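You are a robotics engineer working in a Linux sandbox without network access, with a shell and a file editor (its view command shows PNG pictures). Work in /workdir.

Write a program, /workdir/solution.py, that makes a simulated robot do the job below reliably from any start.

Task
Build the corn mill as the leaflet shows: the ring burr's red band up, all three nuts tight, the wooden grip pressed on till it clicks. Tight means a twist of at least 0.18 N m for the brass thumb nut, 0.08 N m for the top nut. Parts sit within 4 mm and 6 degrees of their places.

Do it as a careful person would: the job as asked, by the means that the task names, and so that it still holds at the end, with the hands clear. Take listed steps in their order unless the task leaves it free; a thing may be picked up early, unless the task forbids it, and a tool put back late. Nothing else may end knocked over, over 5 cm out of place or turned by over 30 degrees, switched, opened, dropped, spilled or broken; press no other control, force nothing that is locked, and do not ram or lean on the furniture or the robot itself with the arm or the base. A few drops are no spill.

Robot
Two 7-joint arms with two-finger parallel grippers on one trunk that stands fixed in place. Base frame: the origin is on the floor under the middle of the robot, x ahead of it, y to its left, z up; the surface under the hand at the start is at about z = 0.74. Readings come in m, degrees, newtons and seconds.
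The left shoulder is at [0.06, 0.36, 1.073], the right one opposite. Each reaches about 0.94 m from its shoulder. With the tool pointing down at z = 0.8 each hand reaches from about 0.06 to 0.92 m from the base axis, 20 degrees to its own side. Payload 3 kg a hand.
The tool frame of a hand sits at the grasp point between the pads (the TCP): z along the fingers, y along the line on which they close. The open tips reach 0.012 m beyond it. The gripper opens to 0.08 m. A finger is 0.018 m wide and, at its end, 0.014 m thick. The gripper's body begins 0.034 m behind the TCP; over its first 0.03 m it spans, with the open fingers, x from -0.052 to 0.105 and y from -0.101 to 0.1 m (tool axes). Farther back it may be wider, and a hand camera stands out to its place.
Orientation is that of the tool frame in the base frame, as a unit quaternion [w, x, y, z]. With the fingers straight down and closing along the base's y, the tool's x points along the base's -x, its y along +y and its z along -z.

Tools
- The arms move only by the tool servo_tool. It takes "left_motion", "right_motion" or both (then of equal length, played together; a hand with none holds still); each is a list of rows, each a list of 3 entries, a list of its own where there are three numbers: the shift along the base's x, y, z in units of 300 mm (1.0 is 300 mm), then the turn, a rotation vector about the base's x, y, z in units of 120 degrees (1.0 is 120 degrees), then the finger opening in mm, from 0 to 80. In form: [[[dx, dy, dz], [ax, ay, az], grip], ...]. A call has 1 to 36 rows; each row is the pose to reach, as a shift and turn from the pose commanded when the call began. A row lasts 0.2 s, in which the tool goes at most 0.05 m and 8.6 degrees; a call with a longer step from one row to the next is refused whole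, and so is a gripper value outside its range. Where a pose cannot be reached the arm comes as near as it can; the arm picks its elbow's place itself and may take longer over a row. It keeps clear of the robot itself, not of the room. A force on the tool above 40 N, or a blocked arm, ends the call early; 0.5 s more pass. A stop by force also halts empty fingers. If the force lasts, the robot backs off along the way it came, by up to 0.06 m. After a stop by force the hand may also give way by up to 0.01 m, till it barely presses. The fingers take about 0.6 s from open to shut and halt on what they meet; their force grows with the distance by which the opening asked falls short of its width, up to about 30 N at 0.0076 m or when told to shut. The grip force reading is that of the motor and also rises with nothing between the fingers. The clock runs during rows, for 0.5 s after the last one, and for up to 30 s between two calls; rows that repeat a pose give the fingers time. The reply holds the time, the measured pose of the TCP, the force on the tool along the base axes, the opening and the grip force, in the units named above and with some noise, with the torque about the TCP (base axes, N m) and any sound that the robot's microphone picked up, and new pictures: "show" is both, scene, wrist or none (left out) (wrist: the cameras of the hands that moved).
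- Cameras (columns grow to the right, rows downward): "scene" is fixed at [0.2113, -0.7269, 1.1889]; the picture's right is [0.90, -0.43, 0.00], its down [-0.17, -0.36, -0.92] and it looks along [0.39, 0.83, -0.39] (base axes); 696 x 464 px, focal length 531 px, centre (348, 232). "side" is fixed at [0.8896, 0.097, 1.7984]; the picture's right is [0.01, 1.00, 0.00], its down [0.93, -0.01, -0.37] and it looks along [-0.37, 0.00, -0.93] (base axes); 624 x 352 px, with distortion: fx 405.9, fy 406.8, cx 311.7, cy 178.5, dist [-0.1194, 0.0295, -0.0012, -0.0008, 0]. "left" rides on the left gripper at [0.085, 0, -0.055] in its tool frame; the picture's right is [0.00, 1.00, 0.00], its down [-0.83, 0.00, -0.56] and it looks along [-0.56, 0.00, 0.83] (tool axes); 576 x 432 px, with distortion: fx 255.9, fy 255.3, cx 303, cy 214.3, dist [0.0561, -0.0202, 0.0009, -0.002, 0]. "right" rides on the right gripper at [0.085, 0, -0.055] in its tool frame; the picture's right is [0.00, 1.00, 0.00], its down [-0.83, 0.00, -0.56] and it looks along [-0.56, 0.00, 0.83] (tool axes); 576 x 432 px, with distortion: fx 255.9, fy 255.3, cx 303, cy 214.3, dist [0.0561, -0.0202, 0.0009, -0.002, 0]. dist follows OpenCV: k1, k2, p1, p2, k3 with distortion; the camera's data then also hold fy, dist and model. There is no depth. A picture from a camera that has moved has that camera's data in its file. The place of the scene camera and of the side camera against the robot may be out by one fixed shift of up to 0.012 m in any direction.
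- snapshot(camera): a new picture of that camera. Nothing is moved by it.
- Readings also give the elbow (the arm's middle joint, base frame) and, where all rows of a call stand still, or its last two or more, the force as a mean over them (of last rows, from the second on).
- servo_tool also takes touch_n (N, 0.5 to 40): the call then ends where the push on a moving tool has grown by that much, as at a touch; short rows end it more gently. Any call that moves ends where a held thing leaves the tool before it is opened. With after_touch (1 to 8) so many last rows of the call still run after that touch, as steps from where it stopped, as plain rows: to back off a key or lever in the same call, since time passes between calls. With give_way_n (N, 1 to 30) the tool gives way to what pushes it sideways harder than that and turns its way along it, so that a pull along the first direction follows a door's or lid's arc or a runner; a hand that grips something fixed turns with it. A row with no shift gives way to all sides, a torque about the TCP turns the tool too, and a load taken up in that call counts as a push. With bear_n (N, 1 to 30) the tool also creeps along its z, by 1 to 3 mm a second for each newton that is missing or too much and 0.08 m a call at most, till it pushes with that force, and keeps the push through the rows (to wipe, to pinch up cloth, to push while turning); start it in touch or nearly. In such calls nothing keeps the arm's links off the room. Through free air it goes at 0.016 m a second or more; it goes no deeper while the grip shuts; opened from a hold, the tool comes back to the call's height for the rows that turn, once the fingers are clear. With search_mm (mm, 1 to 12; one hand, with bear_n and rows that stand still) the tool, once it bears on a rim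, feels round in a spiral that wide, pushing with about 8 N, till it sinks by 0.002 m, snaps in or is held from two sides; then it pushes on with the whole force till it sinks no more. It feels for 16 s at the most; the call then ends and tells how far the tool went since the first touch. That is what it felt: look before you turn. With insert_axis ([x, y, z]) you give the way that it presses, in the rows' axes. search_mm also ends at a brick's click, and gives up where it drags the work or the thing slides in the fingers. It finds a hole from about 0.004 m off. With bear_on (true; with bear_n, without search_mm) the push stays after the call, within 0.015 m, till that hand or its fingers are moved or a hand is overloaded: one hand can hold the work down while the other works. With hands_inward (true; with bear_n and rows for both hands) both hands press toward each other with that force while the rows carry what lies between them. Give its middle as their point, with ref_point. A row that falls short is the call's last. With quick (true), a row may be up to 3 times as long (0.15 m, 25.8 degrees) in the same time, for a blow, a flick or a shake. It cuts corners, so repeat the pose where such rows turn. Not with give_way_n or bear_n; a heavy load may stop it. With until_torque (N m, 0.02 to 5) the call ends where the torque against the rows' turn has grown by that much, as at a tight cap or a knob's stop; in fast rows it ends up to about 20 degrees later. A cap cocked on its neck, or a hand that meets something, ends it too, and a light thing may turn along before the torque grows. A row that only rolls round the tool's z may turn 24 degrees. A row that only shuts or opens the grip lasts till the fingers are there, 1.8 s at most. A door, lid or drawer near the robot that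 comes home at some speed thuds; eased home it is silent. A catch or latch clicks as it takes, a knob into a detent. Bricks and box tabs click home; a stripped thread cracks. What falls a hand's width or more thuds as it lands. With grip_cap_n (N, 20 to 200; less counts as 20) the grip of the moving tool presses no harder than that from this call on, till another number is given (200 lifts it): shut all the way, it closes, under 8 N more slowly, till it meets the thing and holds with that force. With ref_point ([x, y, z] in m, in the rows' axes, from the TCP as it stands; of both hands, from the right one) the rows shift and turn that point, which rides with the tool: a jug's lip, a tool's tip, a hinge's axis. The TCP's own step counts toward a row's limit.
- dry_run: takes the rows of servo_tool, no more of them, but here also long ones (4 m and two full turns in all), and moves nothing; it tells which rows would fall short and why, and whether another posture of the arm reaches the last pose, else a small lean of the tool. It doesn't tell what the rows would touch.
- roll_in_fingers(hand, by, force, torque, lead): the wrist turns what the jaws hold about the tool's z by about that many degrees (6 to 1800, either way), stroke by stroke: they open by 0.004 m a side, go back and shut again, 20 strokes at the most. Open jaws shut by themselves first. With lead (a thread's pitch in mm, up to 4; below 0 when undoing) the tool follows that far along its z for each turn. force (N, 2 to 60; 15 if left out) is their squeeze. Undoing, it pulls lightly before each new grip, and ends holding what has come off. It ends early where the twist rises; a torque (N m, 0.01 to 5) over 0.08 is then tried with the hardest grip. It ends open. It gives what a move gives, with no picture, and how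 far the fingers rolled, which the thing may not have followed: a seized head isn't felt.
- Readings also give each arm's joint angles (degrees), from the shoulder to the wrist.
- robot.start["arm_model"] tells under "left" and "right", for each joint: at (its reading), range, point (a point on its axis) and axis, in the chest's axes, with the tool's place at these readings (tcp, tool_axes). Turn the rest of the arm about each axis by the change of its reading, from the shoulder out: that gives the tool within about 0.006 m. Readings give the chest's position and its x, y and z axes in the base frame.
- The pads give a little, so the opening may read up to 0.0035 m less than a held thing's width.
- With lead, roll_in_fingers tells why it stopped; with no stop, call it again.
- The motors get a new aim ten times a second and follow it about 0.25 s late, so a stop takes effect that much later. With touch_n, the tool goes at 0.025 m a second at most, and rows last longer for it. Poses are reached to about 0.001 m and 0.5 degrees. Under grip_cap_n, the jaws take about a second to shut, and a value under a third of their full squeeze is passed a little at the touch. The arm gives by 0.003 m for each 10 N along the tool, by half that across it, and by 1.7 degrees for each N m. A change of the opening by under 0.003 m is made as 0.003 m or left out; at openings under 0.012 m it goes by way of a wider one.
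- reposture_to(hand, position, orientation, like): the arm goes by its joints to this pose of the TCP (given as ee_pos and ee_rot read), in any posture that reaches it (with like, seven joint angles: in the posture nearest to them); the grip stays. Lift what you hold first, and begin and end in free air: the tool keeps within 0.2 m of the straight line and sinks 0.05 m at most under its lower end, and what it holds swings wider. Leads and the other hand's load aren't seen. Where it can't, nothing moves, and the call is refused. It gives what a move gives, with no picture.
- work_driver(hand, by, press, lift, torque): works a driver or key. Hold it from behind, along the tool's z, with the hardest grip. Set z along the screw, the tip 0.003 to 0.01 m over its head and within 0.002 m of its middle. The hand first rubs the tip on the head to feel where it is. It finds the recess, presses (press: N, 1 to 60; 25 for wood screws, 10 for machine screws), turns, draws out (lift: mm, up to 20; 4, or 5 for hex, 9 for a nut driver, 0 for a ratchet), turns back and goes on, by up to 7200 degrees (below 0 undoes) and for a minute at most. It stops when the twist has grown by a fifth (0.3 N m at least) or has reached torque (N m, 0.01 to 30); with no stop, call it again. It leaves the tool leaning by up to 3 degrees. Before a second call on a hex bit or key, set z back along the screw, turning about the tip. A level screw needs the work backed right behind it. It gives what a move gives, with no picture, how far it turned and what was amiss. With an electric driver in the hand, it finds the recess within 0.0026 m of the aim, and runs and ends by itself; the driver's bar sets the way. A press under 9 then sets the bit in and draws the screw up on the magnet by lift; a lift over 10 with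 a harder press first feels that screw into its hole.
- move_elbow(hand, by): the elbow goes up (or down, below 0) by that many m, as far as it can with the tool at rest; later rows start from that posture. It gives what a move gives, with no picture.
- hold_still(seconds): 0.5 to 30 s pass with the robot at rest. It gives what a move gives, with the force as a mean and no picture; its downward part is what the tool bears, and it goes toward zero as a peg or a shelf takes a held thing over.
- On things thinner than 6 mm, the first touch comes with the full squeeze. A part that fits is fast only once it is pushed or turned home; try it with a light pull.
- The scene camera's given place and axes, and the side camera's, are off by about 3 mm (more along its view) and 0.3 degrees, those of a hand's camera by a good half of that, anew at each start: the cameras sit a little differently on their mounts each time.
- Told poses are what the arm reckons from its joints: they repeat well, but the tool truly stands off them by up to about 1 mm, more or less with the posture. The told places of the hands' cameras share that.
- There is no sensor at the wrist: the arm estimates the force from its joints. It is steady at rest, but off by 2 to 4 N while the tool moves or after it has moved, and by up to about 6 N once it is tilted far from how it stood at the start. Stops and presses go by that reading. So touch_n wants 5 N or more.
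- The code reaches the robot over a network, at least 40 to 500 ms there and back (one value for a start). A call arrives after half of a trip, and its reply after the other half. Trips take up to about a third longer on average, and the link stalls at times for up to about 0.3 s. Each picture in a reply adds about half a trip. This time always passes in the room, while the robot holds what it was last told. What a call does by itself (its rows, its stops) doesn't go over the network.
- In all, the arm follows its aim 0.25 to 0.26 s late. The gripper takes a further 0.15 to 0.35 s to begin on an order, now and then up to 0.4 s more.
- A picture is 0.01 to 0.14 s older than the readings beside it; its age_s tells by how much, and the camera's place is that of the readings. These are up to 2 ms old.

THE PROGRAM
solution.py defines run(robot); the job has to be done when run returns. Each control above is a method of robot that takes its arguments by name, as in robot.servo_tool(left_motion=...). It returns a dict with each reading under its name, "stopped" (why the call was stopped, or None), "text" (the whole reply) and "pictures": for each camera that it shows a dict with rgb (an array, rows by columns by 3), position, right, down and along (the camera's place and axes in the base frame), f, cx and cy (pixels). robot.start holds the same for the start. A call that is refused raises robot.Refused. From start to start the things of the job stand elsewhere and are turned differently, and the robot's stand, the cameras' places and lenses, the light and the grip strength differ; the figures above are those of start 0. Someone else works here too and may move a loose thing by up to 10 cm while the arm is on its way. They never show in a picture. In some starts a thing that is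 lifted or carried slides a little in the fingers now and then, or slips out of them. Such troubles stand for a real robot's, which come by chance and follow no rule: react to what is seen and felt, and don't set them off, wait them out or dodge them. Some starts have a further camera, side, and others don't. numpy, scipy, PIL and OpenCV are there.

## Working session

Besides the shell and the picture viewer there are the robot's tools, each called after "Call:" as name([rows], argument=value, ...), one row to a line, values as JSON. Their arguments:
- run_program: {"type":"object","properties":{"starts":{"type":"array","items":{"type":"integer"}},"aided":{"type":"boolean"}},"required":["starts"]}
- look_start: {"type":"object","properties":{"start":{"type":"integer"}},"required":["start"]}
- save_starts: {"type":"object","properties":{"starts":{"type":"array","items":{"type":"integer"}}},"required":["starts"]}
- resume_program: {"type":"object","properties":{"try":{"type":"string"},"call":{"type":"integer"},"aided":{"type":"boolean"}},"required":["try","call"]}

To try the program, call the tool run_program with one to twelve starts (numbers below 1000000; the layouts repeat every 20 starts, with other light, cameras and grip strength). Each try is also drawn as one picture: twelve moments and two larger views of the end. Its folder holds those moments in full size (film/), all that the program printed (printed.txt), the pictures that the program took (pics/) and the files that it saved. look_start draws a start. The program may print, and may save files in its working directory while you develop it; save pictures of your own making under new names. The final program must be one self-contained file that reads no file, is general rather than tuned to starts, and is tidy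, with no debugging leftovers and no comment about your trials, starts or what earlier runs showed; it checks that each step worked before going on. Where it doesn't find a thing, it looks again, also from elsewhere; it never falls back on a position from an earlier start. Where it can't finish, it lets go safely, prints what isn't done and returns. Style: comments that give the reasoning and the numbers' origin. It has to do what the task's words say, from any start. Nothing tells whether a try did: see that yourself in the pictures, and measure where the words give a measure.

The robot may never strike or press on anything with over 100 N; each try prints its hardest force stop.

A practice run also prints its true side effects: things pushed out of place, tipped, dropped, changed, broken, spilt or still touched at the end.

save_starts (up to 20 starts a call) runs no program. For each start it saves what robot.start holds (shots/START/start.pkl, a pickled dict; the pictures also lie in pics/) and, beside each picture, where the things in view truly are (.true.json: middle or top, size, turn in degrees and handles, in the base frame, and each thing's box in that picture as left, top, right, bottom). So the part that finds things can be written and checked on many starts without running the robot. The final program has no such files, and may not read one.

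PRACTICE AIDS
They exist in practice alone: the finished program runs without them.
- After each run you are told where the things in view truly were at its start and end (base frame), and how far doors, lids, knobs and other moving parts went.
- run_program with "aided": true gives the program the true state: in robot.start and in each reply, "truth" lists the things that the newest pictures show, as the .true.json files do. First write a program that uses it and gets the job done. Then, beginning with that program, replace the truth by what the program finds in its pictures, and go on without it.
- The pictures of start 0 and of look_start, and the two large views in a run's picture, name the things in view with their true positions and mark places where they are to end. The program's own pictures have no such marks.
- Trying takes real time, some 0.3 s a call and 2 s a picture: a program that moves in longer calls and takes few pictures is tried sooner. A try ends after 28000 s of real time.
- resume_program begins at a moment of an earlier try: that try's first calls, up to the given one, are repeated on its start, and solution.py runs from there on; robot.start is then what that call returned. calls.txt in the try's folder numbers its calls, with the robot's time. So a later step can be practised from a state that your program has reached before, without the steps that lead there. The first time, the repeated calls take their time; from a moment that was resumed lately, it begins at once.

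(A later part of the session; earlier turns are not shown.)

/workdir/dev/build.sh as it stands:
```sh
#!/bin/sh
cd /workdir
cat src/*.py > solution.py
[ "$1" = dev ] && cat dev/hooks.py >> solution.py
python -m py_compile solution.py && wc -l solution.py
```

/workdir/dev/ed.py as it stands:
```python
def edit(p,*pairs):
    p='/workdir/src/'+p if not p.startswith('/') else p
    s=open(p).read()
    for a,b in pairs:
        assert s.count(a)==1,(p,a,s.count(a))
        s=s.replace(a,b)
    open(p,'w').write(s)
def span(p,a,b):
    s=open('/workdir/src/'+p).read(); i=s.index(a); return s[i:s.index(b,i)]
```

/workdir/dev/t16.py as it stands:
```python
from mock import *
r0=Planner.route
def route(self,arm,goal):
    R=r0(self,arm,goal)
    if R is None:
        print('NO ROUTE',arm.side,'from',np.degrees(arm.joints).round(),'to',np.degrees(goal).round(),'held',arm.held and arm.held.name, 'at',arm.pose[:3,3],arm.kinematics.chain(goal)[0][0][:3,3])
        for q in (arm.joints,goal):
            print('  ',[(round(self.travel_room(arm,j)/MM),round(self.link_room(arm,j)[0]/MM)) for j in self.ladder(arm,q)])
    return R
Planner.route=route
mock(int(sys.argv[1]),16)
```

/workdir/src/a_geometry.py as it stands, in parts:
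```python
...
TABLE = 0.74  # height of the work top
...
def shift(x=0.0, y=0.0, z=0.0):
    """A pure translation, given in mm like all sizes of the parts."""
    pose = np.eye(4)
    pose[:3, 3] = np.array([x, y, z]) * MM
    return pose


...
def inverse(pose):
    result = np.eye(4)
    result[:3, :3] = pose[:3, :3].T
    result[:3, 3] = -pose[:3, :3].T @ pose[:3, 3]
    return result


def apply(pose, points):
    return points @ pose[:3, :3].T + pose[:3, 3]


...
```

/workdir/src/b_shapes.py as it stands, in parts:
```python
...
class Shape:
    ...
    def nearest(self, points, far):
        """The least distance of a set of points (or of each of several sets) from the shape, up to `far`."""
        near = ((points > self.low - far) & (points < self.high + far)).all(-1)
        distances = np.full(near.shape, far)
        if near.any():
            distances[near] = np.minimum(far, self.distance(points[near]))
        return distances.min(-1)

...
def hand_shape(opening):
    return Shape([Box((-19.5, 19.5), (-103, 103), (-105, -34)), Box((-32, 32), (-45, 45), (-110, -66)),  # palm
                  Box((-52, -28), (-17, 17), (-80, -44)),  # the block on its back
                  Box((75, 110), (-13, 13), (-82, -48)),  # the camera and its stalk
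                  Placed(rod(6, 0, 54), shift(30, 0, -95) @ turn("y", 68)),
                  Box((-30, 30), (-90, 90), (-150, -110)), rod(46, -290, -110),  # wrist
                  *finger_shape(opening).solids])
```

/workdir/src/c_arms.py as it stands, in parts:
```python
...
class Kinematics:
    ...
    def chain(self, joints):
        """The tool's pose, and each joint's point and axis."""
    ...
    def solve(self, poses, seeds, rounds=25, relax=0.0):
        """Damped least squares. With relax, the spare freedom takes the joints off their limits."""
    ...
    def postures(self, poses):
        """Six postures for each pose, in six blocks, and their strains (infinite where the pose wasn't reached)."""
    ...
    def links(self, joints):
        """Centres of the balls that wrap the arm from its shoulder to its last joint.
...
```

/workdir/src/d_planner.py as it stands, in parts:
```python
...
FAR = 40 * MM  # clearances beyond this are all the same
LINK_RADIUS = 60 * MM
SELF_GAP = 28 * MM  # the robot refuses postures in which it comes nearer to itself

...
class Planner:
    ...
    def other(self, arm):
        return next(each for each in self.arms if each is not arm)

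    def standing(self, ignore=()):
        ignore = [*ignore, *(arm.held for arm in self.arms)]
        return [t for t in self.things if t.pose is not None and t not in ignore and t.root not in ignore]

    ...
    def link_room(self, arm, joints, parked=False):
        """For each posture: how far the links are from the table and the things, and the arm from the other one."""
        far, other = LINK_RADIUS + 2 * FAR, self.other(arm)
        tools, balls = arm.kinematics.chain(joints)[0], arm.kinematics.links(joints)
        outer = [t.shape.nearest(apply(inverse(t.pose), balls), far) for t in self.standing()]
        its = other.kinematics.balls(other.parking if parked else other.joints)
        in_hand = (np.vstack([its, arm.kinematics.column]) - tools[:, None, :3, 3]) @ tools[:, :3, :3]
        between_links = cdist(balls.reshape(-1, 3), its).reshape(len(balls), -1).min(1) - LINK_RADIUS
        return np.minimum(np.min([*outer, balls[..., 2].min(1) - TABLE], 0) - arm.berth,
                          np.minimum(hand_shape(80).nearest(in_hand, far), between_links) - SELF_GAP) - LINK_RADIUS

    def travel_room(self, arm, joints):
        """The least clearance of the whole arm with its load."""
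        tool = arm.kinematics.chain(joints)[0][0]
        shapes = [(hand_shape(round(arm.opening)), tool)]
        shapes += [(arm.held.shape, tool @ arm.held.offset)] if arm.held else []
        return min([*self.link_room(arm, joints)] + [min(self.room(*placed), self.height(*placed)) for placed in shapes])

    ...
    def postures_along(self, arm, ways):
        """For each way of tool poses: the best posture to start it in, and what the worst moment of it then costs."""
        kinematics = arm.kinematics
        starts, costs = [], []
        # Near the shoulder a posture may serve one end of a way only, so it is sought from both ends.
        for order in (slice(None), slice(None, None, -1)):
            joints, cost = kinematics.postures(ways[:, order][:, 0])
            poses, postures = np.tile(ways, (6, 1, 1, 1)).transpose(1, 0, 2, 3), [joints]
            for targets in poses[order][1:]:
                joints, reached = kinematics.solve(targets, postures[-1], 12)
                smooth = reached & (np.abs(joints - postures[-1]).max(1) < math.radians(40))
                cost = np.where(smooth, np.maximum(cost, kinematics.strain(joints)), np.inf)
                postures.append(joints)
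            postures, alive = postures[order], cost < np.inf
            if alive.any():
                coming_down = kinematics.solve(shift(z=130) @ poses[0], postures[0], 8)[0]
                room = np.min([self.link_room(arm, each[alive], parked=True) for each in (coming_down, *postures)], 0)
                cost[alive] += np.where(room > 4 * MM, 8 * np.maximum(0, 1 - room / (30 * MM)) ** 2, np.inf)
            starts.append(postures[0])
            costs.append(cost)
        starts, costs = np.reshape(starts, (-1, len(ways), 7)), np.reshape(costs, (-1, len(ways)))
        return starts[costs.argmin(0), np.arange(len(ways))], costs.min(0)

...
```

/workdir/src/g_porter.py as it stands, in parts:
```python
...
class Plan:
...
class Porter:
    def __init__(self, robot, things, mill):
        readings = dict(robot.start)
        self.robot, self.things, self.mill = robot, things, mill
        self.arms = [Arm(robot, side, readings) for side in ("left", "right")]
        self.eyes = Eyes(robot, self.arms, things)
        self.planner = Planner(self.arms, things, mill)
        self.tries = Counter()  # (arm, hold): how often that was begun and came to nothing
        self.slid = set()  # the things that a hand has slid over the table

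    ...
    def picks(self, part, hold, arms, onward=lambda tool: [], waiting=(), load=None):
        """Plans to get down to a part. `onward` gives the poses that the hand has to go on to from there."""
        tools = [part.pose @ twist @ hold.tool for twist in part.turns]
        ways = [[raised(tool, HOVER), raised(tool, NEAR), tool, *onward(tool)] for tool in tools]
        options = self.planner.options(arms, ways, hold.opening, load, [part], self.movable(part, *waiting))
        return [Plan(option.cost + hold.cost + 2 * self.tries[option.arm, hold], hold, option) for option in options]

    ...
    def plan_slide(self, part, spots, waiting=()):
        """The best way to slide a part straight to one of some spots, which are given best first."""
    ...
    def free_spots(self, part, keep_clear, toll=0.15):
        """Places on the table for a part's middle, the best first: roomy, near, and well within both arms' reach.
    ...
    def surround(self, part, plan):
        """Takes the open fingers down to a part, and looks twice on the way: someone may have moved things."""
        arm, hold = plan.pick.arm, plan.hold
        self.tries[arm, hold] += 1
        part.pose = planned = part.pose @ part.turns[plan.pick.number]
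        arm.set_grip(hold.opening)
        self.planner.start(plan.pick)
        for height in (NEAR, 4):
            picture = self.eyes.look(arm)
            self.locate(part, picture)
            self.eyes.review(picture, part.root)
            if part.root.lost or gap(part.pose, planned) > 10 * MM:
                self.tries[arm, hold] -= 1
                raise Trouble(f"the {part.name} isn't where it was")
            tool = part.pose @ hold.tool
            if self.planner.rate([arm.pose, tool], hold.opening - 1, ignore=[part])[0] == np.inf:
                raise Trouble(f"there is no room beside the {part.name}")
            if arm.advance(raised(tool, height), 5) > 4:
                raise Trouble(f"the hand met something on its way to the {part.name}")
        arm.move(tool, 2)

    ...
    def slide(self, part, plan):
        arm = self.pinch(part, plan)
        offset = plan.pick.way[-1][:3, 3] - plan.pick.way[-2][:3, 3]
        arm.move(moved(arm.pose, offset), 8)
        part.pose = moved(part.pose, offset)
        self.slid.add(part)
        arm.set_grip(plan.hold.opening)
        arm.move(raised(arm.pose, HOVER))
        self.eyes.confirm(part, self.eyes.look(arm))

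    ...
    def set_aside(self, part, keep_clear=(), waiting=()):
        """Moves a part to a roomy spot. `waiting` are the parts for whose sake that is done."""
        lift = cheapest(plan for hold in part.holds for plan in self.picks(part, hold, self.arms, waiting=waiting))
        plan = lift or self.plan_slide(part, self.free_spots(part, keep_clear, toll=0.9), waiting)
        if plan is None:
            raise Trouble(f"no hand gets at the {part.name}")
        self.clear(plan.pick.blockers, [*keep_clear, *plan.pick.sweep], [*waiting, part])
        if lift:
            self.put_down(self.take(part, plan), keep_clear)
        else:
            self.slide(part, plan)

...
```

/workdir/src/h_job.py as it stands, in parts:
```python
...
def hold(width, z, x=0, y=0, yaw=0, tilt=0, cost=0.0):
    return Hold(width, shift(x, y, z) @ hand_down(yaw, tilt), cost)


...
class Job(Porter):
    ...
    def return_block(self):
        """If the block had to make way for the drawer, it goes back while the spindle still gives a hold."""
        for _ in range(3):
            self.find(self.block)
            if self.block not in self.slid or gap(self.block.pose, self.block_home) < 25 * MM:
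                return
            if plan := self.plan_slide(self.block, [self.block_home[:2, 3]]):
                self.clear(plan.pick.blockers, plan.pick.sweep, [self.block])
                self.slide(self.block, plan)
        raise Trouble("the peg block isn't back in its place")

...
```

```bash
cd /workdir/dev && python - <<'E'
from ed import *
edit('g_porter.py',
("self.slid = set()  # the things that a hand has slid over the table","self.slid = Counter()  # how often a hand has slid each thing over the table"),
("        self.slid.add(part)\n","        self.slid[part] += 1\n"),
("        plan = lift or self.plan_slide(part, self.free_spots(part, keep_clear, toll=0.9), waiting)\n",
"        toll = 0.9 / 3 ** self.slid[part]  # a short slide first; if that didn't help, a longer one\n        plan = lift or self.plan_slide(part, self.free_spots(part, keep_clear, toll), waiting)\n"))
edit('h_job.py',("if self.block not in self.slid or","if not self.slid[self.block] or"))
E
cd /workdir && (timeout 570 python dev/mock.py 19 12 > v/m1.txt 2>&1 & timeout 570 python dev/mock.py 13 2 > v/m2.txt 2>&1; wait; cat v/m1.txt v/m2.txt | cut -c1-400); dev/build.sh dev
```

```text
19 sim 499 calls 300 cpu 116 >drawer:16 ASIDE:thumb nut
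12 sim 545 calls 322 cpu 121 NOPLAN:cone burr ASIDE:cone burr spacer:l0+4 NOPLAN:crank ASIDE:crank SLID crank 88
13 sim 478 calls 293 cpu 106 NOPLAN:bridge ASIDE:bridge SLID bridge 11 bridge:r4+4
2 sim 559 calls 332 cpu 136 >drawer:16 ASIDE:thumb nut NOPLAN:crank ASIDE:crank SLID crank 69 NOPLAN:crank ASIDE:crank SLID crank 128 [Trouble: no free way for the left arm.] [Trouble: no free way for the left arm.]
2208 solution.py
```

```bash
cd /workdir/dev && python t16.py 2
```

```text
NO ROUTE left from [-53. -26.  -1. 133.  -1.  73.  -9.] to [ 34.  55.  46.  92. -46.  54. -50.] held None at [0.3  0.7  1.15] [ 0.28 -0.29  0.82]
   [(40, 52), (40, 52)]
   [(23, 23), (14, 14), (22, 22), (28, 28), (29, 29), (30, 30), (10, 10)]
NO ROUTE left from [-53. -26.  -1. 133.  -1.  73.  -9.] to [ 34.  55.  46.  92. -46.  54. -50.] held None at [0.3  0.7  1.15] [ 0.28 -0.29  0.82]
   [(40, 52), (40, 52)]
   [(23, 23), (14, 14), (22, 22), (28, 28), (29, 29), (30, 30), (10, 10)]
2 sim 454 calls 260 cpu 121 >drawer:16 ASIDE:thumb nut NOPLAN:crank ASIDE:crank SLID crank 69 NOPLAN:crank ASIDE:crank SLID crank 128 [Trouble: no free way for the left arm.] [Trouble: no free way for the left arm.]
```

```bash
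cd /workdir/dev && python - <<'E'
from ed import *
edit('d_planner.py',
(span('d_planner.py',"        far, other = LINK_RADIUS + 2 * FAR","    def travel_room("),
'''        far, other = LINK_RADIUS + 2 * FAR, self.other(arm)
        tools, balls = arm.kinematics.chain(joints)[0], arm.kinematics.links(joints)
        things = [t.shape.nearest(apply(inverse(t.pose), balls), far) for t in self.standing()]
        outer = np.min([*things, balls[..., 2].min(1) - TABLE], 0) - arm.berth
        its = other.kinematics.balls(other.parking if parked else other.joints)
        in_hand = (np.vstack([its, arm.kinematics.column]) - tools[:, None, :3, 3]) @ tools[:, :3, :3]
        inner = np.minimum(hand_shape(80).nearest(in_hand, far),
                           cdist(balls.reshape(-1, 3), its).reshape(len(balls), -1).min(1) - LINK_RADIUS)
        # The robot itself guards the gap between its arms, so a third of the room does there.
        return np.minimum(outer - LINK_RADIUS, 3 * (inner - LINK_RADIUS - SELF_GAP))

'''),("SELF_GAP = 28","SELF_GAP = 29"))
edit('g_porter.py',
("        return [Plan(option.cost + hold.cost + 2 * self.tries[option.arm, hold], hold, option) for option in options]",
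"        return [Plan(option.cost + hold.cost + self.tries[option.arm, hold] + self.tries[option.arm], hold, option)\n                for option in options]"),
("        self.tries[arm, hold] += 1\n","        self.tries.update([arm, (arm, hold)])\n"),
("                self.tries[arm, hold] -= 1\n","                self.tries.subtract([arm, (arm, hold)])\n"),
("  # (arm, hold): how often that was begun and came to nothing","  # how often an arm, a hold or a view has been tried in this step"))
E
python t16.py 2 & python t16.py 6; wait; cd ..; dev/build.sh dev
```

```text
NO ROUTE left from [-53. -26.  -1. 133.  -1.  73.  -9.] to [  37.   62.   46.   79.  -48.   59. -107.] held None at [0.3  0.7  1.15] [ 0.3  -0.32  0.82]
   [(40, 80), (40, 80)]
   [(14, 14), (-13, -13), (19, 19), (40, 80), (40, 80), (40, 80), (25, 25)]
6 sim 391 calls 228 cpu 94 NOPLAN:bridge ASIDE:bridge SLID bridge 22 bridge:l5+4 [Trouble: no free way for the left arm.]
2 sim 450 calls 257 cpu 102 >drawer:16 ASIDE:thumb nut NOPLAN:crank ASIDE:crank SLID crank 69 NOPLAN:crank ASIDE:crank SLID crank 128
2211 solution.py
```

```bash
cd /workdir/dev && python - <<'E'
from ed import *
edit('d_planner.py',
("""                coming_down = kinematics.solve(shift(z=130) @ poses[0], postures[0], 8)[0]
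                room = np.min([self.link_room(arm, each[alive], parked=True) for each in (coming_down, *postures)], 0)
""","""                above = [kinematics.solve(shift(z=z) @ poses[0], postures[0], 6)[0] for z in (55, 130)]
                room = np.min([self.link_room(arm, each[alive], parked=True) for each in above + postures], 0)
"""))
E
python t16.py 6; cd ..; dev/build.sh dev
```

```text
6 sim 390 calls 227 cpu 66 NOPLAN:bridge ASIDE:bridge SLID bridge 22 bridge:l5+4
2211 solution.py
```

Call:
run_program(starts=[307,308,310,311,312,313,314,315,316,317,318,319], aided=true)

```text
start 307: the program ran to its end; ended at 363 s after 205 calls; force stops 0; side effects: none; picture: runs/023_start307/film.png
truly, at the start (base frame, m): mill body middle [0.494, 0.071, 0.82], turned 1.0 degrees; meal drawer middle [0.566, 0.345, 0.758], turned 90.0 degrees; spindle middle [0.461, 0.219, 0.818], turned -96.0 degrees; cone burr middle [0.632, 0.254, 0.754], turned -106.0 degrees; ring burr middle [0.683, 0.414, 0.754], turned 103.0 degrees; copper hopper middle [0.389, 0.402, 0.765], turned 144.0 degrees; bridge middle [0.632, -0.154, 0.746], turned -50.0 degrees; spacer middle [0.473, -0.385, 0.75], turned -130.0 degrees; crank middle [0.508, -0.249, 0.751], turned -97.0 degrees; brass thumb nut middle [0.331, -0.049, 0.747], turned -38.0 degrees; brass thumb nut middle [0.635, 0.068, 0.747], turned 164.0 degrees; top nut middle [0.499, -0.163, 0.75], turned -41.0 degrees; wooden grip middle [0.443, -0.057, 0.756], turned -1.0 degrees; peg block middle [0.461, 0.219, 0.75], turned -96.0 degrees; mill leaflet middle [0.873, 0.085, 0.873], turned -91.0 degrees
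truly, at the end (base frame, m): mill body middle [0.494, 0.071, 0.82], turned 1.0 degrees; meal drawer middle [0.495, 0.068, 0.772], turned 1.0 degrees; spindle middle [0.766, 0.223, 0.746], turned -13.0 degrees; cone burr middle [0.632, 0.254, 0.754], turned -105.0 degrees; ring burr middle [0.683, 0.414, 0.754], turned 103.0 degrees; copper hopper middle [0.389, 0.402, 0.765], turned 144.0 degrees; bridge middle [0.632, -0.154, 0.746], turned -50.0 degrees; spacer middle [0.473, -0.385, 0.75], turned -130.0 degrees; crank middle [0.508, -0.249, 0.751], turned -97.0 degrees; brass thumb nut middle [0.331, -0.049, 0.747], turned -38.0 degrees; brass thumb nut middle [0.635, 0.068, 0.747], turned 164.0 degrees; top nut middle [0.499, -0.163, 0.75], turned -41.0 degrees; wooden grip middle [0.4, -0.159, 0.756], turned -1.0 degrees
#105 Trouble: the spindle hangs over its seat.
#121 Trouble: the fingers didn't get the spindle.
#133 Trouble: the fingers didn't get the spindle.
#148 Trouble: the fingers didn't get the spindle.
#160 Trouble: the fingers didn't get the spindle.
#175 Trouble: the fingers didn't get the spindle.
#187 Trouble: the fingers didn't get the spindle.
#202 Trouble: the fingers didn't get the spindle.
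#202 Stopped, as the fingers didn't get the spindle. Not done: fit the spindle, fit the cone burr, fit the ring burr, fit the hopper, fit the bridge, put a thumb nut on, tighten that thumb nut, put a thumb nut on, tighten that thumb nut, fit the spacer, fit the crank, put the top nut on, tighten the top nut, point the crank along the bridge, put the grip on, press the grip home.

start 308: the program ran to its end; ended at 1509 s after 695 calls; force stops 0; side effects: none; picture: runs/023_start308/film.png
truly, at the start (base frame, m): mill body middle [0.421, -0.03, 0.82], turned -90.0 degrees; meal drawer middle [0.398, 0.16, 0.758], turned -148.0 degrees; spindle middle [0.54, 0.142, 0.818], turned -77.0 degrees; cone burr middle [0.576, 0.303, 0.754], turned -12.0 degrees; ring burr middle [0.646, 0.197, 0.754], turned -127.0 degrees; copper hopper middle [0.339, 0.347, 0.765], turned -45.0 degrees; bridge middle [0.361, -0.364, 0.746], turned -166.0 degrees; spacer middle [0.249, -0.163, 0.75], turned 112.0 degrees; crank middle [0.267, -0.035, 0.751], turned -41.0 degrees; brass thumb nut middle [0.345, -0.215, 0.747], turned 112.0 degrees; brass thumb nut middle [0.31, -0.278, 0.747], turned -167.0 degrees; top nut middle [0.446, -0.162, 0.75], turned -26.0 degrees; wooden grip middle [0.438, -0.235, 0.756], turned 88.0 degrees; peg block middle [0.54, 0.142, 0.75], turned -77.0 degrees; mill leaflet middle [0.689, -0.138, 0.873], turned -96.0 degrees
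truly, at the end (base frame, m): mill body middle [0.419, -0.029, 0.82], turned -90.0 degrees; meal drawer middle [0.416, -0.03, 0.772], turned -90.0 degrees; spindle middle [0.441, -0.03, 0.862], turned 139.0 degrees; cone burr middle [0.441, -0.029, 0.823], turned 17.0 degrees; ring burr middle [0.441, -0.029, 0.821], turned -157.0 degrees; copper hopper middle [0.44, -0.03, 0.852], turned -108.0 degrees; bridge middle [0.44, -0.029, 0.884], turned -90.0 degrees; spacer middle [0.441, -0.03, 0.9], turned -151.0 degrees; crank middle [0.441, -0.07, 0.919], turned -90.0 degrees; brass thumb nut middle [0.441, 0.035, 0.897], turned -15.0 degrees; brass thumb nut middle [0.441, -0.093, 0.897], turned -158.0 degrees; top nut middle [0.441, -0.03, 0.931], turned 53.0 degrees; wooden grip middle [0.442, -0.11, 0.932], turned 87.0 degrees
#693 The mill is built.

start 310: the program ran to its end; ended at 1358 s after 660 calls; force stops 0; side effects: none; picture: runs/023_start310/film.png
truly, at the start (base frame, m): mill body middle [0.417, -0.025, 0.82], turned 116.0 degrees; meal drawer middle [0.302, 0.19, 0.758], turned -92.0 degrees; spindle middle [0.513, 0.154, 0.818], turned -76.0 degrees; cone burr middle [0.469, 0.368, 0.754], turned -165.0 degrees; ring burr middle [0.574, 0.271, 0.754], turned 4.0 degrees; copper hopper middle [0.306, 0.328, 0.765], turned 74.0 degrees; bridge middle [0.553, -0.379, 0.746], turned 18.0 degrees; spacer middle [0.507, -0.246, 0.75], turned 84.0 degrees; crank middle [0.548, -0.255, 0.751], turned -90.0 degrees; brass thumb nut middle [0.248, -0.02, 0.747], turned -97.0 degrees; brass thumb nut middle [0.413, -0.199, 0.747], turned -179.0 degrees; top nut middle [0.287, -0.287, 0.75], turned 78.0 degrees; wooden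 grip middle [0.333, -0.21, 0.756], turned 129.0 degrees; peg block middle [0.513, 0.154, 0.75], turned -76.0 degrees; mill leaflet middle [0.742, -0.109, 0.873], turned -90.0 degrees
truly, at the end (base frame, m): mill body middle [0.413, -0.026, 0.82], turned 117.0 degrees; meal drawer middle [0.415, -0.024, 0.772], turned 117.0 degrees; spindle middle [0.394, -0.035, 0.862], turned -134.0 degrees; cone burr middle [0.394, -0.035, 0.823], turned 159.0 degrees; ring burr middle [0.392, -0.035, 0.821], turned 16.0 degrees; copper hopper middle [0.393, -0.035, 0.852], turned 166.0 degrees; bridge middle [0.394, -0.036, 0.884], turned 117.0 degrees; spacer middle [0.395, -0.034, 0.9], turned 97.0 degrees; crank middle [0.377, 0.001, 0.919], turned 117.0 degrees; brass thumb nut middle [0.364, 0.021, 0.897], turned -120.0 degrees; brass thumb nut middle [0.422, -0.093, 0.897], turned 34.0 degrees; top nut middle [0.395, -0.034, 0.931], turned 85.0 degrees; wooden grip middle [0.359, 0.037, 0.931], turned 128.0 degrees
#658 The mill is built.

start 311: the program ran to its end; ended at 1280 s after 642 calls; force stops 0; side effects: none; picture: runs/023_start311/film.png
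truly, at the start (base frame, m): mill body middle [0.491, -0.052, 0.82], turned -103.0 degrees; meal drawer middle [0.273, 0.079, 0.758], turned 140.0 degrees; spindle middle [0.448, 0.144, 0.818], turned -109.0 degrees; cone burr middle [0.705, 0.122, 0.754], turned -143.0 degrees; ring burr middle [0.475, 0.254, 0.754], turned 152.0 degrees; copper hopper middle [0.359, 0.285, 0.765], turned -108.0 degrees; bridge middle [0.491, -0.332, 0.746], turned -53.0 degrees; spacer middle [0.379, -0.198, 0.75], turned 70.0 degrees; crank middle [0.272, -0.136, 0.751], turned -5.0 degrees; brass thumb nut middle [0.302, -0.199, 0.747], turned -6.0 degrees; brass thumb nut middle [0.309, -0.382, 0.747], turned -84.0 degrees; top nut middle [0.391, -0.311, 0.75], turned -176.0 degrees; wooden grip middle [0.305, -0.439, 0.756], turned 155.0 degrees; mill leaflet middle [0.753, -0.156, 0.873], turned -87.0 degrees; peg block middle [0.448, 0.144, 0.75], turned -109.0 degrees
truly, at the end (base frame, m): mill body middle [0.489, -0.053, 0.82], turned -104.0 degrees; meal drawer middle [0.486, -0.052, 0.772], turned -104.0 degrees; spindle middle [0.511, -0.058, 0.862], turned -170.0 degrees; cone burr middle [0.511, -0.058, 0.823], turned 58.0 degrees; ring burr middle [0.511, -0.058, 0.821], turned -177.0 degrees; copper hopper middle [0.512, -0.058, 0.852], turned -60.0 degrees; bridge middle [0.51, -0.058, 0.884], turned 76.0 degrees; spacer middle [0.511, -0.058, 0.9], turned 46.0 degrees; crank middle [0.502, -0.097, 0.919], turned -103.0 degrees; brass thumb nut middle [0.526, 0.004, 0.897], turned -158.0 degrees; brass thumb nut middle [0.496, -0.12, 0.897], turned 104.0 degrees; top nut middle [0.51, -0.059, 0.931], turned -135.0 degrees; wooden grip middle [0.493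, -0.136, 0.932], turned 72.0 degrees
#639 The mill is built.

start 312: the program ran to its end; ended at 1398 s after 700 calls; force stops 0; side effects: none; picture: runs/023_start312/film.png
truly, at the start (base frame, m): mill body middle [0.501, -0.036, 0.82], turned -91.0 degrees; meal drawer middle [0.391, 0.174, 0.758], turned 159.0 degrees; spindle middle [0.582, 0.152, 0.818], turned -71.0 degrees; cone burr middle [0.666, -0.131, 0.754], turned -53.0 degrees; ring burr middle [0.634, 0.296, 0.754], turned 62.0 degrees; copper hopper middle [0.411, 0.373, 0.765], turned 141.0 degrees; bridge middle [0.588, -0.421, 0.746], turned -159.0 degrees; spacer middle [0.565, 0.087, 0.75], turned -96.0 degrees; crank middle [0.666, -0.281, 0.751], turned -92.0 degrees; brass thumb nut middle [0.373, 0.069, 0.747], turned -74.0 degrees; brass thumb nut middle [0.356, -0.284, 0.747], turned -163.0 degrees; top nut middle [0.385, -0.237, 0.75], turned 87.0 degrees; wooden grip middle [0.676, -0.193, 0.756], turned 69.0 degrees; peg block middle [0.582, 0.152, 0.75], turned -71.0 degrees
truly, at the end (base frame, m): mill body middle [0.5, -0.037, 0.82], turned -91.0 degrees; meal drawer middle [0.498, -0.037, 0.772], turned -91.0 degrees; spindle middle [0.523, -0.037, 0.862], turned -161.0 degrees; cone burr middle [0.523, -0.037, 0.823], turned 32.0 degrees; ring burr middle [0.523, -0.037, 0.821], turned 46.0 degrees; copper hopper middle [0.522, -0.038, 0.852], turned -156.0 degrees; bridge middle [0.522, -0.037, 0.884], turned -91.0 degrees; spacer middle [0.522, -0.037, 0.9], turned -163.0 degrees; crank middle [0.521, -0.077, 0.919], turned -92.0 degrees; brass thumb nut middle [0.524, 0.027, 0.897], turned 129.0 degrees; brass thumb nut middle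 [0.522, -0.101, 0.897], turned -174.0 degrees; top nut middle [0.522, -0.038, 0.931], turned 63.0 degrees; wooden grip middle [0.52, -0.117, 0.932], turned 156.0 degrees
#698 The mill is built.

start 313: the program ran to its end; ended at 576 s after 226 calls; force stops 0; side effects: none; picture: runs/023_start313/film.png
truly, at the start (base frame, m): mill body middle [0.529, -0.036, 0.82], turned -108.0 degrees; meal drawer middle [0.518, 0.176, 0.758], turned -68.0 degrees; spindle middle [0.682, 0.155, 0.818], turned -113.0 degrees; cone burr middle [0.7, 0.072, 0.754], turned -159.0 degrees; ring burr middle [0.738, 0.256, 0.754], turned -87.0 degrees; copper hopper middle [0.549, 0.311, 0.765], turned -73.0 degrees; bridge middle [0.71, -0.065, 0.746], turned 69.0 degrees; spacer middle [0.606, -0.185, 0.75], turned 77.0 degrees; crank middle [0.589, -0.309, 0.751], turned -117.0 degrees; brass thumb nut middle [0.415, -0.292, 0.747], turned -21.0 degrees; brass thumb nut middle [0.543, -0.185, 0.747], turned 136.0 degrees; top nut middle [0.457, -0.189, 0.75], turned -147.0 degrees; wooden grip middle [0.604, -0.407, 0.756], turned -65.0 degrees; peg block middle [0.682, 0.155, 0.75], turned -113.0 degrees
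truly, at the end (base frame, m): mill body middle [0.529, -0.036, 0.82], turned -108.0 degrees; meal drawer middle [0.527, -0.034, 0.772], turned -108.0 degrees; spindle middle [0.641, 0.178, 0.758], turned -105.0 degrees; cone burr middle [0.7, 0.072, 0.754], turned -159.0 degrees; ring burr middle [0.738, 0.256, 0.754], turned -87.0 degrees; copper hopper middle [0.549, 0.311, 0.765], turned -73.0 degrees; bridge middle [0.71, -0.065, 0.746], turned 69.0 degrees; spacer middle [0.606, -0.185, 0.75], turned 77.0 degrees; crank middle [0.589, -0.309, 0.751], turned -117.0 degrees; brass thumb nut middle [0.415, -0.292, 0.747], turned -21.0 degrees; brass thumb nut middle [0.543, -0.185, 0.747], turned 136.0 degrees; top nut middle [0.457, -0.189, 0.75], turned -147.0 degrees; wooden grip middle [0.604, -0.407, 0.756], turned -65.0 degrees
#88 Trouble: the spindle doesn't go down.
#104 Trouble: the spindle can't be put down there.
#121 Trouble: the spindle can't be put down there.
#138 Trouble: the spindle can't be put down there.
#170 Trouble: the fingers didn't get the spindle.
#188 Trouble: the fingers didn't get the spindle.
#206 Trouble: the fingers didn't get the spindle.
#224 Trouble: the fingers didn't get the spindle.
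#224 Stopped, as the fingers didn't get the spindle. Not done: fit the spindle, fit the cone burr, fit the ring burr, fit the hopper, fit the bridge, put a thumb nut on, tighten that thumb nut, put a thumb nut on, tighten that thumb nut, fit the spacer, fit the crank, put the top nut on, tighten the top nut, point the crank along the bridge, put the grip on, press the grip home.

start 314: the program ran to its end; ended at 1540 s after 733 calls; force stops 1, the hardest at 40 N; side effects: none; picture: runs/023_start314/film.png
truly, at the start (base frame, m): mill body middle [0.43, 0.033, 0.82], turned -90.0 degrees; meal drawer middle [0.611, 0.332, 0.758], turned 95.0 degrees; spindle middle [0.492, 0.185, 0.818], turned -70.0 degrees; cone burr middle [0.246, -0.014, 0.754], turned -139.0 degrees; ring burr middle [0.444, 0.371, 0.754], turned -102.0 degrees; copper hopper middle [0.275, 0.424, 0.765], turned 83.0 degrees; bridge middle [0.588, -0.212, 0.746], turned 98.0 degrees; spacer middle [0.499, -0.185, 0.75], turned 40.0 degrees; crank middle [0.429, -0.185, 0.751], turned 103.0 degrees; brass thumb nut middle [0.569, -0.04, 0.747], turned 157.0 degrees; brass thumb nut middle [0.497, -0.301, 0.747], turned -104.0 degrees; top nut middle [0.354, -0.163, 0.75], turned 56.0 degrees; wooden grip middle [0.362, -0.218, 0.756], turned 80.0 degrees; peg block middle [0.492, 0.185, 0.75], turned -70.0 degrees; mill leaflet middle [0.741, -0.023, 0.873], turned -91.0 degrees
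truly, at the end (base frame, m): mill body middle [0.429, 0.033, 0.82], turned -90.0 degrees; meal drawer middle [0.426, 0.033, 0.772], turned -90.0 degrees; spindle middle [0.451, 0.033, 0.862], turned -159.0 degrees; cone burr middle [0.451, 0.033, 0.823], turned 128.0 degrees; ring burr middle [0.451, 0.033, 0.821], turned -102.0 degrees; copper hopper middle [0.452, 0.032, 0.852], turned 56.0 degrees; bridge middle [0.451, 0.034, 0.884], turned 90.0 degrees; spacer middle [0.451, 0.033, 0.9], turned 46.0 degrees; crank middle [0.451, -0.007, 0.919], turned -90.0 degrees; brass thumb nut middle [0.452, 0.097, 0.897], turned -12.0 degrees; brass thumb nut middle [0.451, -0.031, 0.897], turned -62.0 degrees; top nut middle [0.451, 0.033, 0.931], turned 64.0 degrees; wooden grip middle [0.451, -0.046, 0.932], turned 123.0 degrees
#151 Trouble: the hopper slipped out of the fingers.
#172 Trouble: the hopper slipped out of the fingers.
#218 Trouble: the right arm was stopped: stopped in row 3 (right hand): the force on the tool passed its limit at 40 N (the readings are from after the stop); the commanded pose is now the measured one.
#731 The mill is built.

start 315: the program ran to its end; ended at 1438 s after 724 calls; force stops 1, the hardest at 49 N; side effects: none; picture: runs/023_start315/film.png
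truly, at the start (base frame, m): mill body middle [0.529, 0.069, 0.82], turned -93.0 degrees; meal drawer middle [0.374, 0.249, 0.758], turned -88.0 degrees; spindle middle [0.505, 0.216, 0.818], turned -102.0 degrees; cone burr middle [0.767, 0.289, 0.754], turned -79.0 degrees; ring burr middle [0.674, 0.159, 0.754], turned 89.0 degrees; copper hopper middle [0.565, 0.371, 0.765], turned 114.0 degrees; bridge middle [0.579, -0.286, 0.746], turned -118.0 degrees; spacer middle [0.357, 0.132, 0.75], turned 31.0 degrees; crank middle [0.506, -0.114, 0.751], turned 143.0 degrees; brass thumb nut middle [0.375, -0.124, 0.747], turned 161.0 degrees; brass thumb nut middle [0.467, -0.219, 0.747], turned -87.0 degrees; top nut middle [0.37, 0.043, 0.75], turned -67.0 degrees; wooden grip middle [0.683, -0.163, 0.756], turned -142.0 degrees; peg block middle [0.505, 0.216, 0.75], turned -102.0 degrees; mill leaflet middle [0.847, -0.033, 0.873], turned -90.0 degrees
truly, at the end (base frame, m): mill body middle [0.528, 0.069, 0.82], turned -93.0 degrees; meal drawer middle [0.525, 0.07, 0.772], turned -93.0 degrees; spindle middle [0.55, 0.068, 0.862], turned -102.0 degrees; cone burr middle [0.55, 0.068, 0.823], turned -174.0 degrees; ring burr middle [0.55, 0.068, 0.821], turned 26.0 degrees; copper hopper middle [0.55, 0.068, 0.852], turned -163.0 degrees; bridge middle [0.55, 0.069, 0.884], turned -94.0 degrees; spacer middle [0.55, 0.068, 0.9], turned -37.0 degrees; crank middle [0.549, 0.029, 0.919], turned -93.0 degrees; brass thumb nut middle [0.547, 0.004, 0.897], turned -43.0 degrees; brass thumb nut middle [0.553, 0.132, 0.897], turned 113.0 degrees; top nut middle [0.55, 0.068, 0.931], turned -81.0 degrees; wooden grip middle [0.547, -0.011, 0.932], turned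 -83.0 degrees
#175 Trouble: the left arm was stopped on its way: stopped (left hand): the force on the tool passed its limit at 49 N (the readings are from after the stop); the commanded pose is now the measured one.
#719 The mill is built.

start 316: the program ran to its end; ended at 66 s after 32 calls; force stops 0; side effects: cm crank is still touched; picture: runs/023_start316/film.png
truly, at the start (base frame, m): mill body middle [0.421, 0.02, 0.82], turned -90.0 degrees; meal drawer middle [0.379, 0.205, 0.758], turned -91.0 degrees; spindle middle [0.503, 0.198, 0.818], turned -69.0 degrees; cone burr middle [0.48, 0.325, 0.754], turned 10.0 degrees; ring burr middle [0.25, 0.171, 0.754], turned -66.0 degrees; copper hopper middle [0.371, 0.41, 0.765], turned 108.0 degrees; bridge middle [0.491, -0.279, 0.746], turned 139.0 degrees; spacer middle [0.213, -0.137, 0.75], turned -17.0 degrees; crank middle [0.253, 0.017, 0.751], turned 42.0 degrees; brass thumb nut middle [0.489, -0.372, 0.747], turned 99.0 degrees; brass thumb nut middle [0.449, -0.12, 0.747], turned 178.0 degrees; top nut middle [0.563, -0.165, 0.75], turned 104.0 degrees; wooden grip middle [0.564, -0.059, 0.756], turned 146.0 degrees; mill leaflet middle [0.715, 0.056, 0.873], turned -87.0 degrees; peg block middle [0.503, 0.198, 0.75], turned -69.0 degrees
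truly, at the end (base frame, m): mill body middle [0.421, 0.02, 0.82], turned -90.0 degrees; meal drawer middle [0.379, 0.205, 0.758], turned -91.0 degrees; spindle middle [0.503, 0.198, 0.818], turned -69.0 degrees; cone burr middle [0.48, 0.325, 0.754], turned 10.0 degrees; ring burr middle [0.25, 0.171, 0.754], turned -66.0 degrees; copper hopper middle [0.371, 0.41, 0.765], turned 108.0 degrees; bridge middle [0.491, -0.279, 0.746], turned 139.0 degrees; spacer middle [0.213, -0.137, 0.75], turned -17.0 degrees; crank middle [0.253, 0.017, 0.966], turned 42.0 degrees; brass thumb nut middle [0.489, -0.372, 0.747], turned 99.0 degrees; brass thumb nut middle [0.449, -0.12, 0.747], turned 178.0 degrees; top nut middle [0.563, -0.165, 0.75], turned 104.0 degrees; wooden grip middle [0.564, -0.059, 0.756], turned 146.0 degrees; peg block middle [0.503, 0.198, 0.75], turned -69.0 degrees
#31 Trouble: there is no place to put the crank down.
#32 Trouble: there is no place to put the crank down.
#32 Trouble: there is no place to put the crank down.
#32 Trouble: there is no place to put the crank down.
#32 Trouble: there is no place to put the crank down.
#32 Trouble: there is no place to put the crank down.
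#32 Trouble: there is no place to put the crank down.
#32 Trouble: there is no place to put the crank down.
#32 Stopped, as there is no place to put the crank down. Not done: put the drawer in, push the drawer home, put the peg block back, fit the spindle, fit the cone burr, fit the ring burr, fit the hopper, fit the bridge, put a thumb nut on, tighten that thumb nut, put a thumb nut on, tighten that thumb nut, fit the spacer, fit the crank, put the top nut on, tighten the top nut, point the crank along the bridge, put the grip on, press the grip home.
#32 Trouble: there is no place to put the crank down.
#32 Trouble: there is no place to put the crank down.
#32 Trouble: there is no place to put the crank down.
#32 Trouble: there is no place to put the crank down.
#32 Trouble: there is no place to put the crank down.
#32 Trouble: there is no place to put the crank down.
#32 Trouble: there is no place to put the crank down.
#32 Trouble: there is no place to put the crank down.

start 317: the program ran to its end; ended at 1712 s after 803 calls; force stops 0; side effects: none; picture: runs/023_start317/film.png
truly, at the start (base frame, m): mill body middle [0.525, 0.025, 0.82], turned -92.0 degrees; meal drawer middle [0.322, 0.108, 0.758], turned -107.0 degrees; spindle middle [0.447, 0.193, 0.818], turned -81.0 degrees; cone burr middle [0.46, 0.407, 0.754], turned -37.0 degrees; ring burr middle [0.63, 0.337, 0.754], turned -21.0 degrees; copper hopper middle [0.32, 0.348, 0.765], turned 69.0 degrees; bridge middle [0.479, -0.41, 0.746], turned 122.0 degrees; spacer middle [0.499, -0.156, 0.75], turned -58.0 degrees; crank middle [0.351, -0.424, 0.751], turned -16.0 degrees; brass thumb nut middle [0.234, -0.035, 0.747], turned 36.0 degrees; brass thumb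 nut middle [0.301, -0.057, 0.747], turned -109.0 degrees; top nut middle [0.386, -0.056, 0.75], turned 0.0 degrees; wooden grip middle [0.26, -0.181, 0.756], turned 93.0 degrees; peg block middle [0.447, 0.193, 0.75], turned -81.0 degrees; mill leaflet middle [0.755, 0.032, 0.873], turned -89.0 degrees
truly, at the end (base frame, m): mill body middle [0.525, 0.025, 0.82], turned -92.0 degrees; meal drawer middle [0.522, 0.026, 0.772], turned -92.0 degrees; spindle middle [0.547, 0.024, 0.862], turned -163.0 degrees; cone burr middle [0.547, 0.024, 0.822], turned 124.0 degrees; ring burr middle [0.548, 0.024, 0.821], turned 127.0 degrees; copper hopper middle [0.548, 0.023, 0.852], turned -51.0 degrees; bridge middle [0.547, 0.025, 0.884], turned -93.0 degrees; spacer middle [0.547, 0.024, 0.9], turned -49.0 degrees; crank middle [0.545, -0.016, 0.919], turned -93.0 degrees; brass thumb nut middle [0.55, 0.088, 0.897], turned -124.0 degrees; brass thumb nut middle [0.545, -0.04, 0.897], turned 14.0 degrees; top nut middle [0.547, 0.024, 0.931], turned -44.0 degrees; wooden grip middle [0.544, -0.055, 0.933], turned 136.0 degrees
#29 Trouble: the drawer isn't where it was.
#229 Trouble: the bridge doesn't go down.
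#261 Trouble: the bridge met something over the mill.
#438 Trouble: the right arm can't go there.
#441 Trouble: the right arm can't go there.
#444 Trouble: the right arm can't go there.
#447 Trouble: the right arm can't go there.
#789 The mill is built.

start 318: the program ran to its end; ended at 1565 s after 716 calls; force stops 0; side effects: none; picture: runs/023_start318/film.png
truly, at the start (base frame, m): mill body middle [0.528, 0.094, 0.82], turned -2.0 degrees; meal drawer middle [0.329, 0.384, 0.758], turned 178.0 degrees; spindle middle [0.429, 0.29, 0.818], turned -124.0 degrees; cone burr middle [0.52, 0.239, 0.754], turned 119.0 degrees; ring burr middle [0.657, 0.292, 0.754], turned 124.0 degrees; copper hopper middle [0.284, 0.049, 0.765], turned 110.0 degrees; bridge middle [0.511, -0.307, 0.746], turned -2.0 degrees; spacer middle [0.33, 0.171, 0.75], turned -5.0 degrees; crank middle [0.285, -0.078, 0.751], turned -139.0 degrees; brass thumb nut middle [0.398, -0.116, 0.747], turned 2.0 degrees; brass thumb nut middle [0.418, -0.037, 0.747], turned 58.0 degrees; top nut middle [0.496, -0.056, 0.75], turned 98.0 degrees; wooden grip middle [0.408, -0.228, 0.756], turned 24.0 degrees; mill leaflet middle [0.768, -0.021, 0.873], turned -93.0 degrees; peg block middle [0.429, 0.29, 0.75], turned -124.0 degrees
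truly, at the end (base frame, m): mill body middle [0.528, 0.095, 0.82], turned -2.0 degrees; meal drawer middle [0.529, 0.092, 0.772], turned -2.0 degrees; spindle middle [0.53, 0.116, 0.862], turned -129.0 degrees; cone burr middle [0.529, 0.116, 0.823], turned -58.0 degrees; ring burr middle [0.529, 0.116, 0.821], turned -13.0 degrees; copper hopper middle [0.529, 0.117, 0.852], turned 155.0 degrees; bridge middle [0.529, 0.116, 0.884], turned -2.0 degrees; spacer middle [0.53, 0.115, 0.9], turned 163.0 degrees; crank middle [0.57, 0.114, 0.918], turned 0.0 degrees; brass thumb nut middle [0.593, 0.115, 0.897], turned 40.0 degrees; brass thumb nut middle [0.465, 0.119, 0.897], turned -86.0 degrees; top nut middle [0.531, 0.115, 0.931], turned 103.0 degrees; wooden grip middle [0.61, 0.114, 0.931], turned 116.0 degrees
#714 The mill is built.

start 319: the program ran to its end; ended at 1410 s after 663 calls; force stops 0; side effects: none; picture: runs/023_start319/film.png
truly, at the start (base frame, m): mill body middle [0.447, 0.07, 0.82], turned -76.0 degrees; meal drawer middle [0.406, 0.276, 0.758], turned -102.0 degrees; spindle middle [0.624, 0.235, 0.818], turned -80.0 degrees; cone burr middle [0.539, 0.375, 0.754], turned 119.0 degrees; ring burr middle [0.451, 0.402, 0.754], turned 34.0 degrees; copper hopper middle [0.329, 0.427, 0.765], turned -19.0 degrees; bridge middle [0.469, -0.202, 0.746], turned -114.0 degrees; spacer middle [0.295, 0.249, 0.75], turned 82.0 degrees; crank middle [0.615, -0.013, 0.751], turned -55.0 degrees; brass thumb nut middle [0.356, -0.18, 0.747], turned 33.0 degrees; brass thumb nut middle [0.286, 0.045, 0.747], turned 97.0 degrees; top nut middle [0.286, -0.166, 0.75], turned 107.0 degrees; wooden grip middle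 [0.594, -0.13, 0.756], turned 113.0 degrees; peg block middle [0.624, 0.235, 0.75], turned -80.0 degrees; mill leaflet middle [0.816, 0.119, 0.873], turned -85.0 degrees
truly, at the end (base frame, m): mill body middle [0.446, 0.07, 0.82], turned -77.0 degrees; meal drawer middle [0.444, 0.07, 0.772], turned -77.0 degrees; spindle middle [0.468, 0.075, 0.862], turned -149.0 degrees; cone burr middle [0.468, 0.075, 0.823], turned 103.0 degrees; ring burr middle [0.469, 0.075, 0.821], turned 33.0 degrees; copper hopper middle [0.469, 0.076, 0.852], turned 41.0 degrees; bridge middle [0.468, 0.075, 0.884], turned -77.0 degrees; spacer middle [0.467, 0.074, 0.9], turned -20.0 degrees; crank middle [0.476, 0.036, 0.919], turned -77.0 degrees; brass thumb nut middle [0.483, 0.013, 0.897], turned -22.0 degrees; brass thumb nut middle [0.454, 0.138, 0.897], turned -17.0 degrees; top nut middle [0.467, 0.074, 0.931], turned 93.0 degrees; wooden grip middle [0.485, -0.003, 0.932], turned 94.0 degrees
#661 The mill is built.
```

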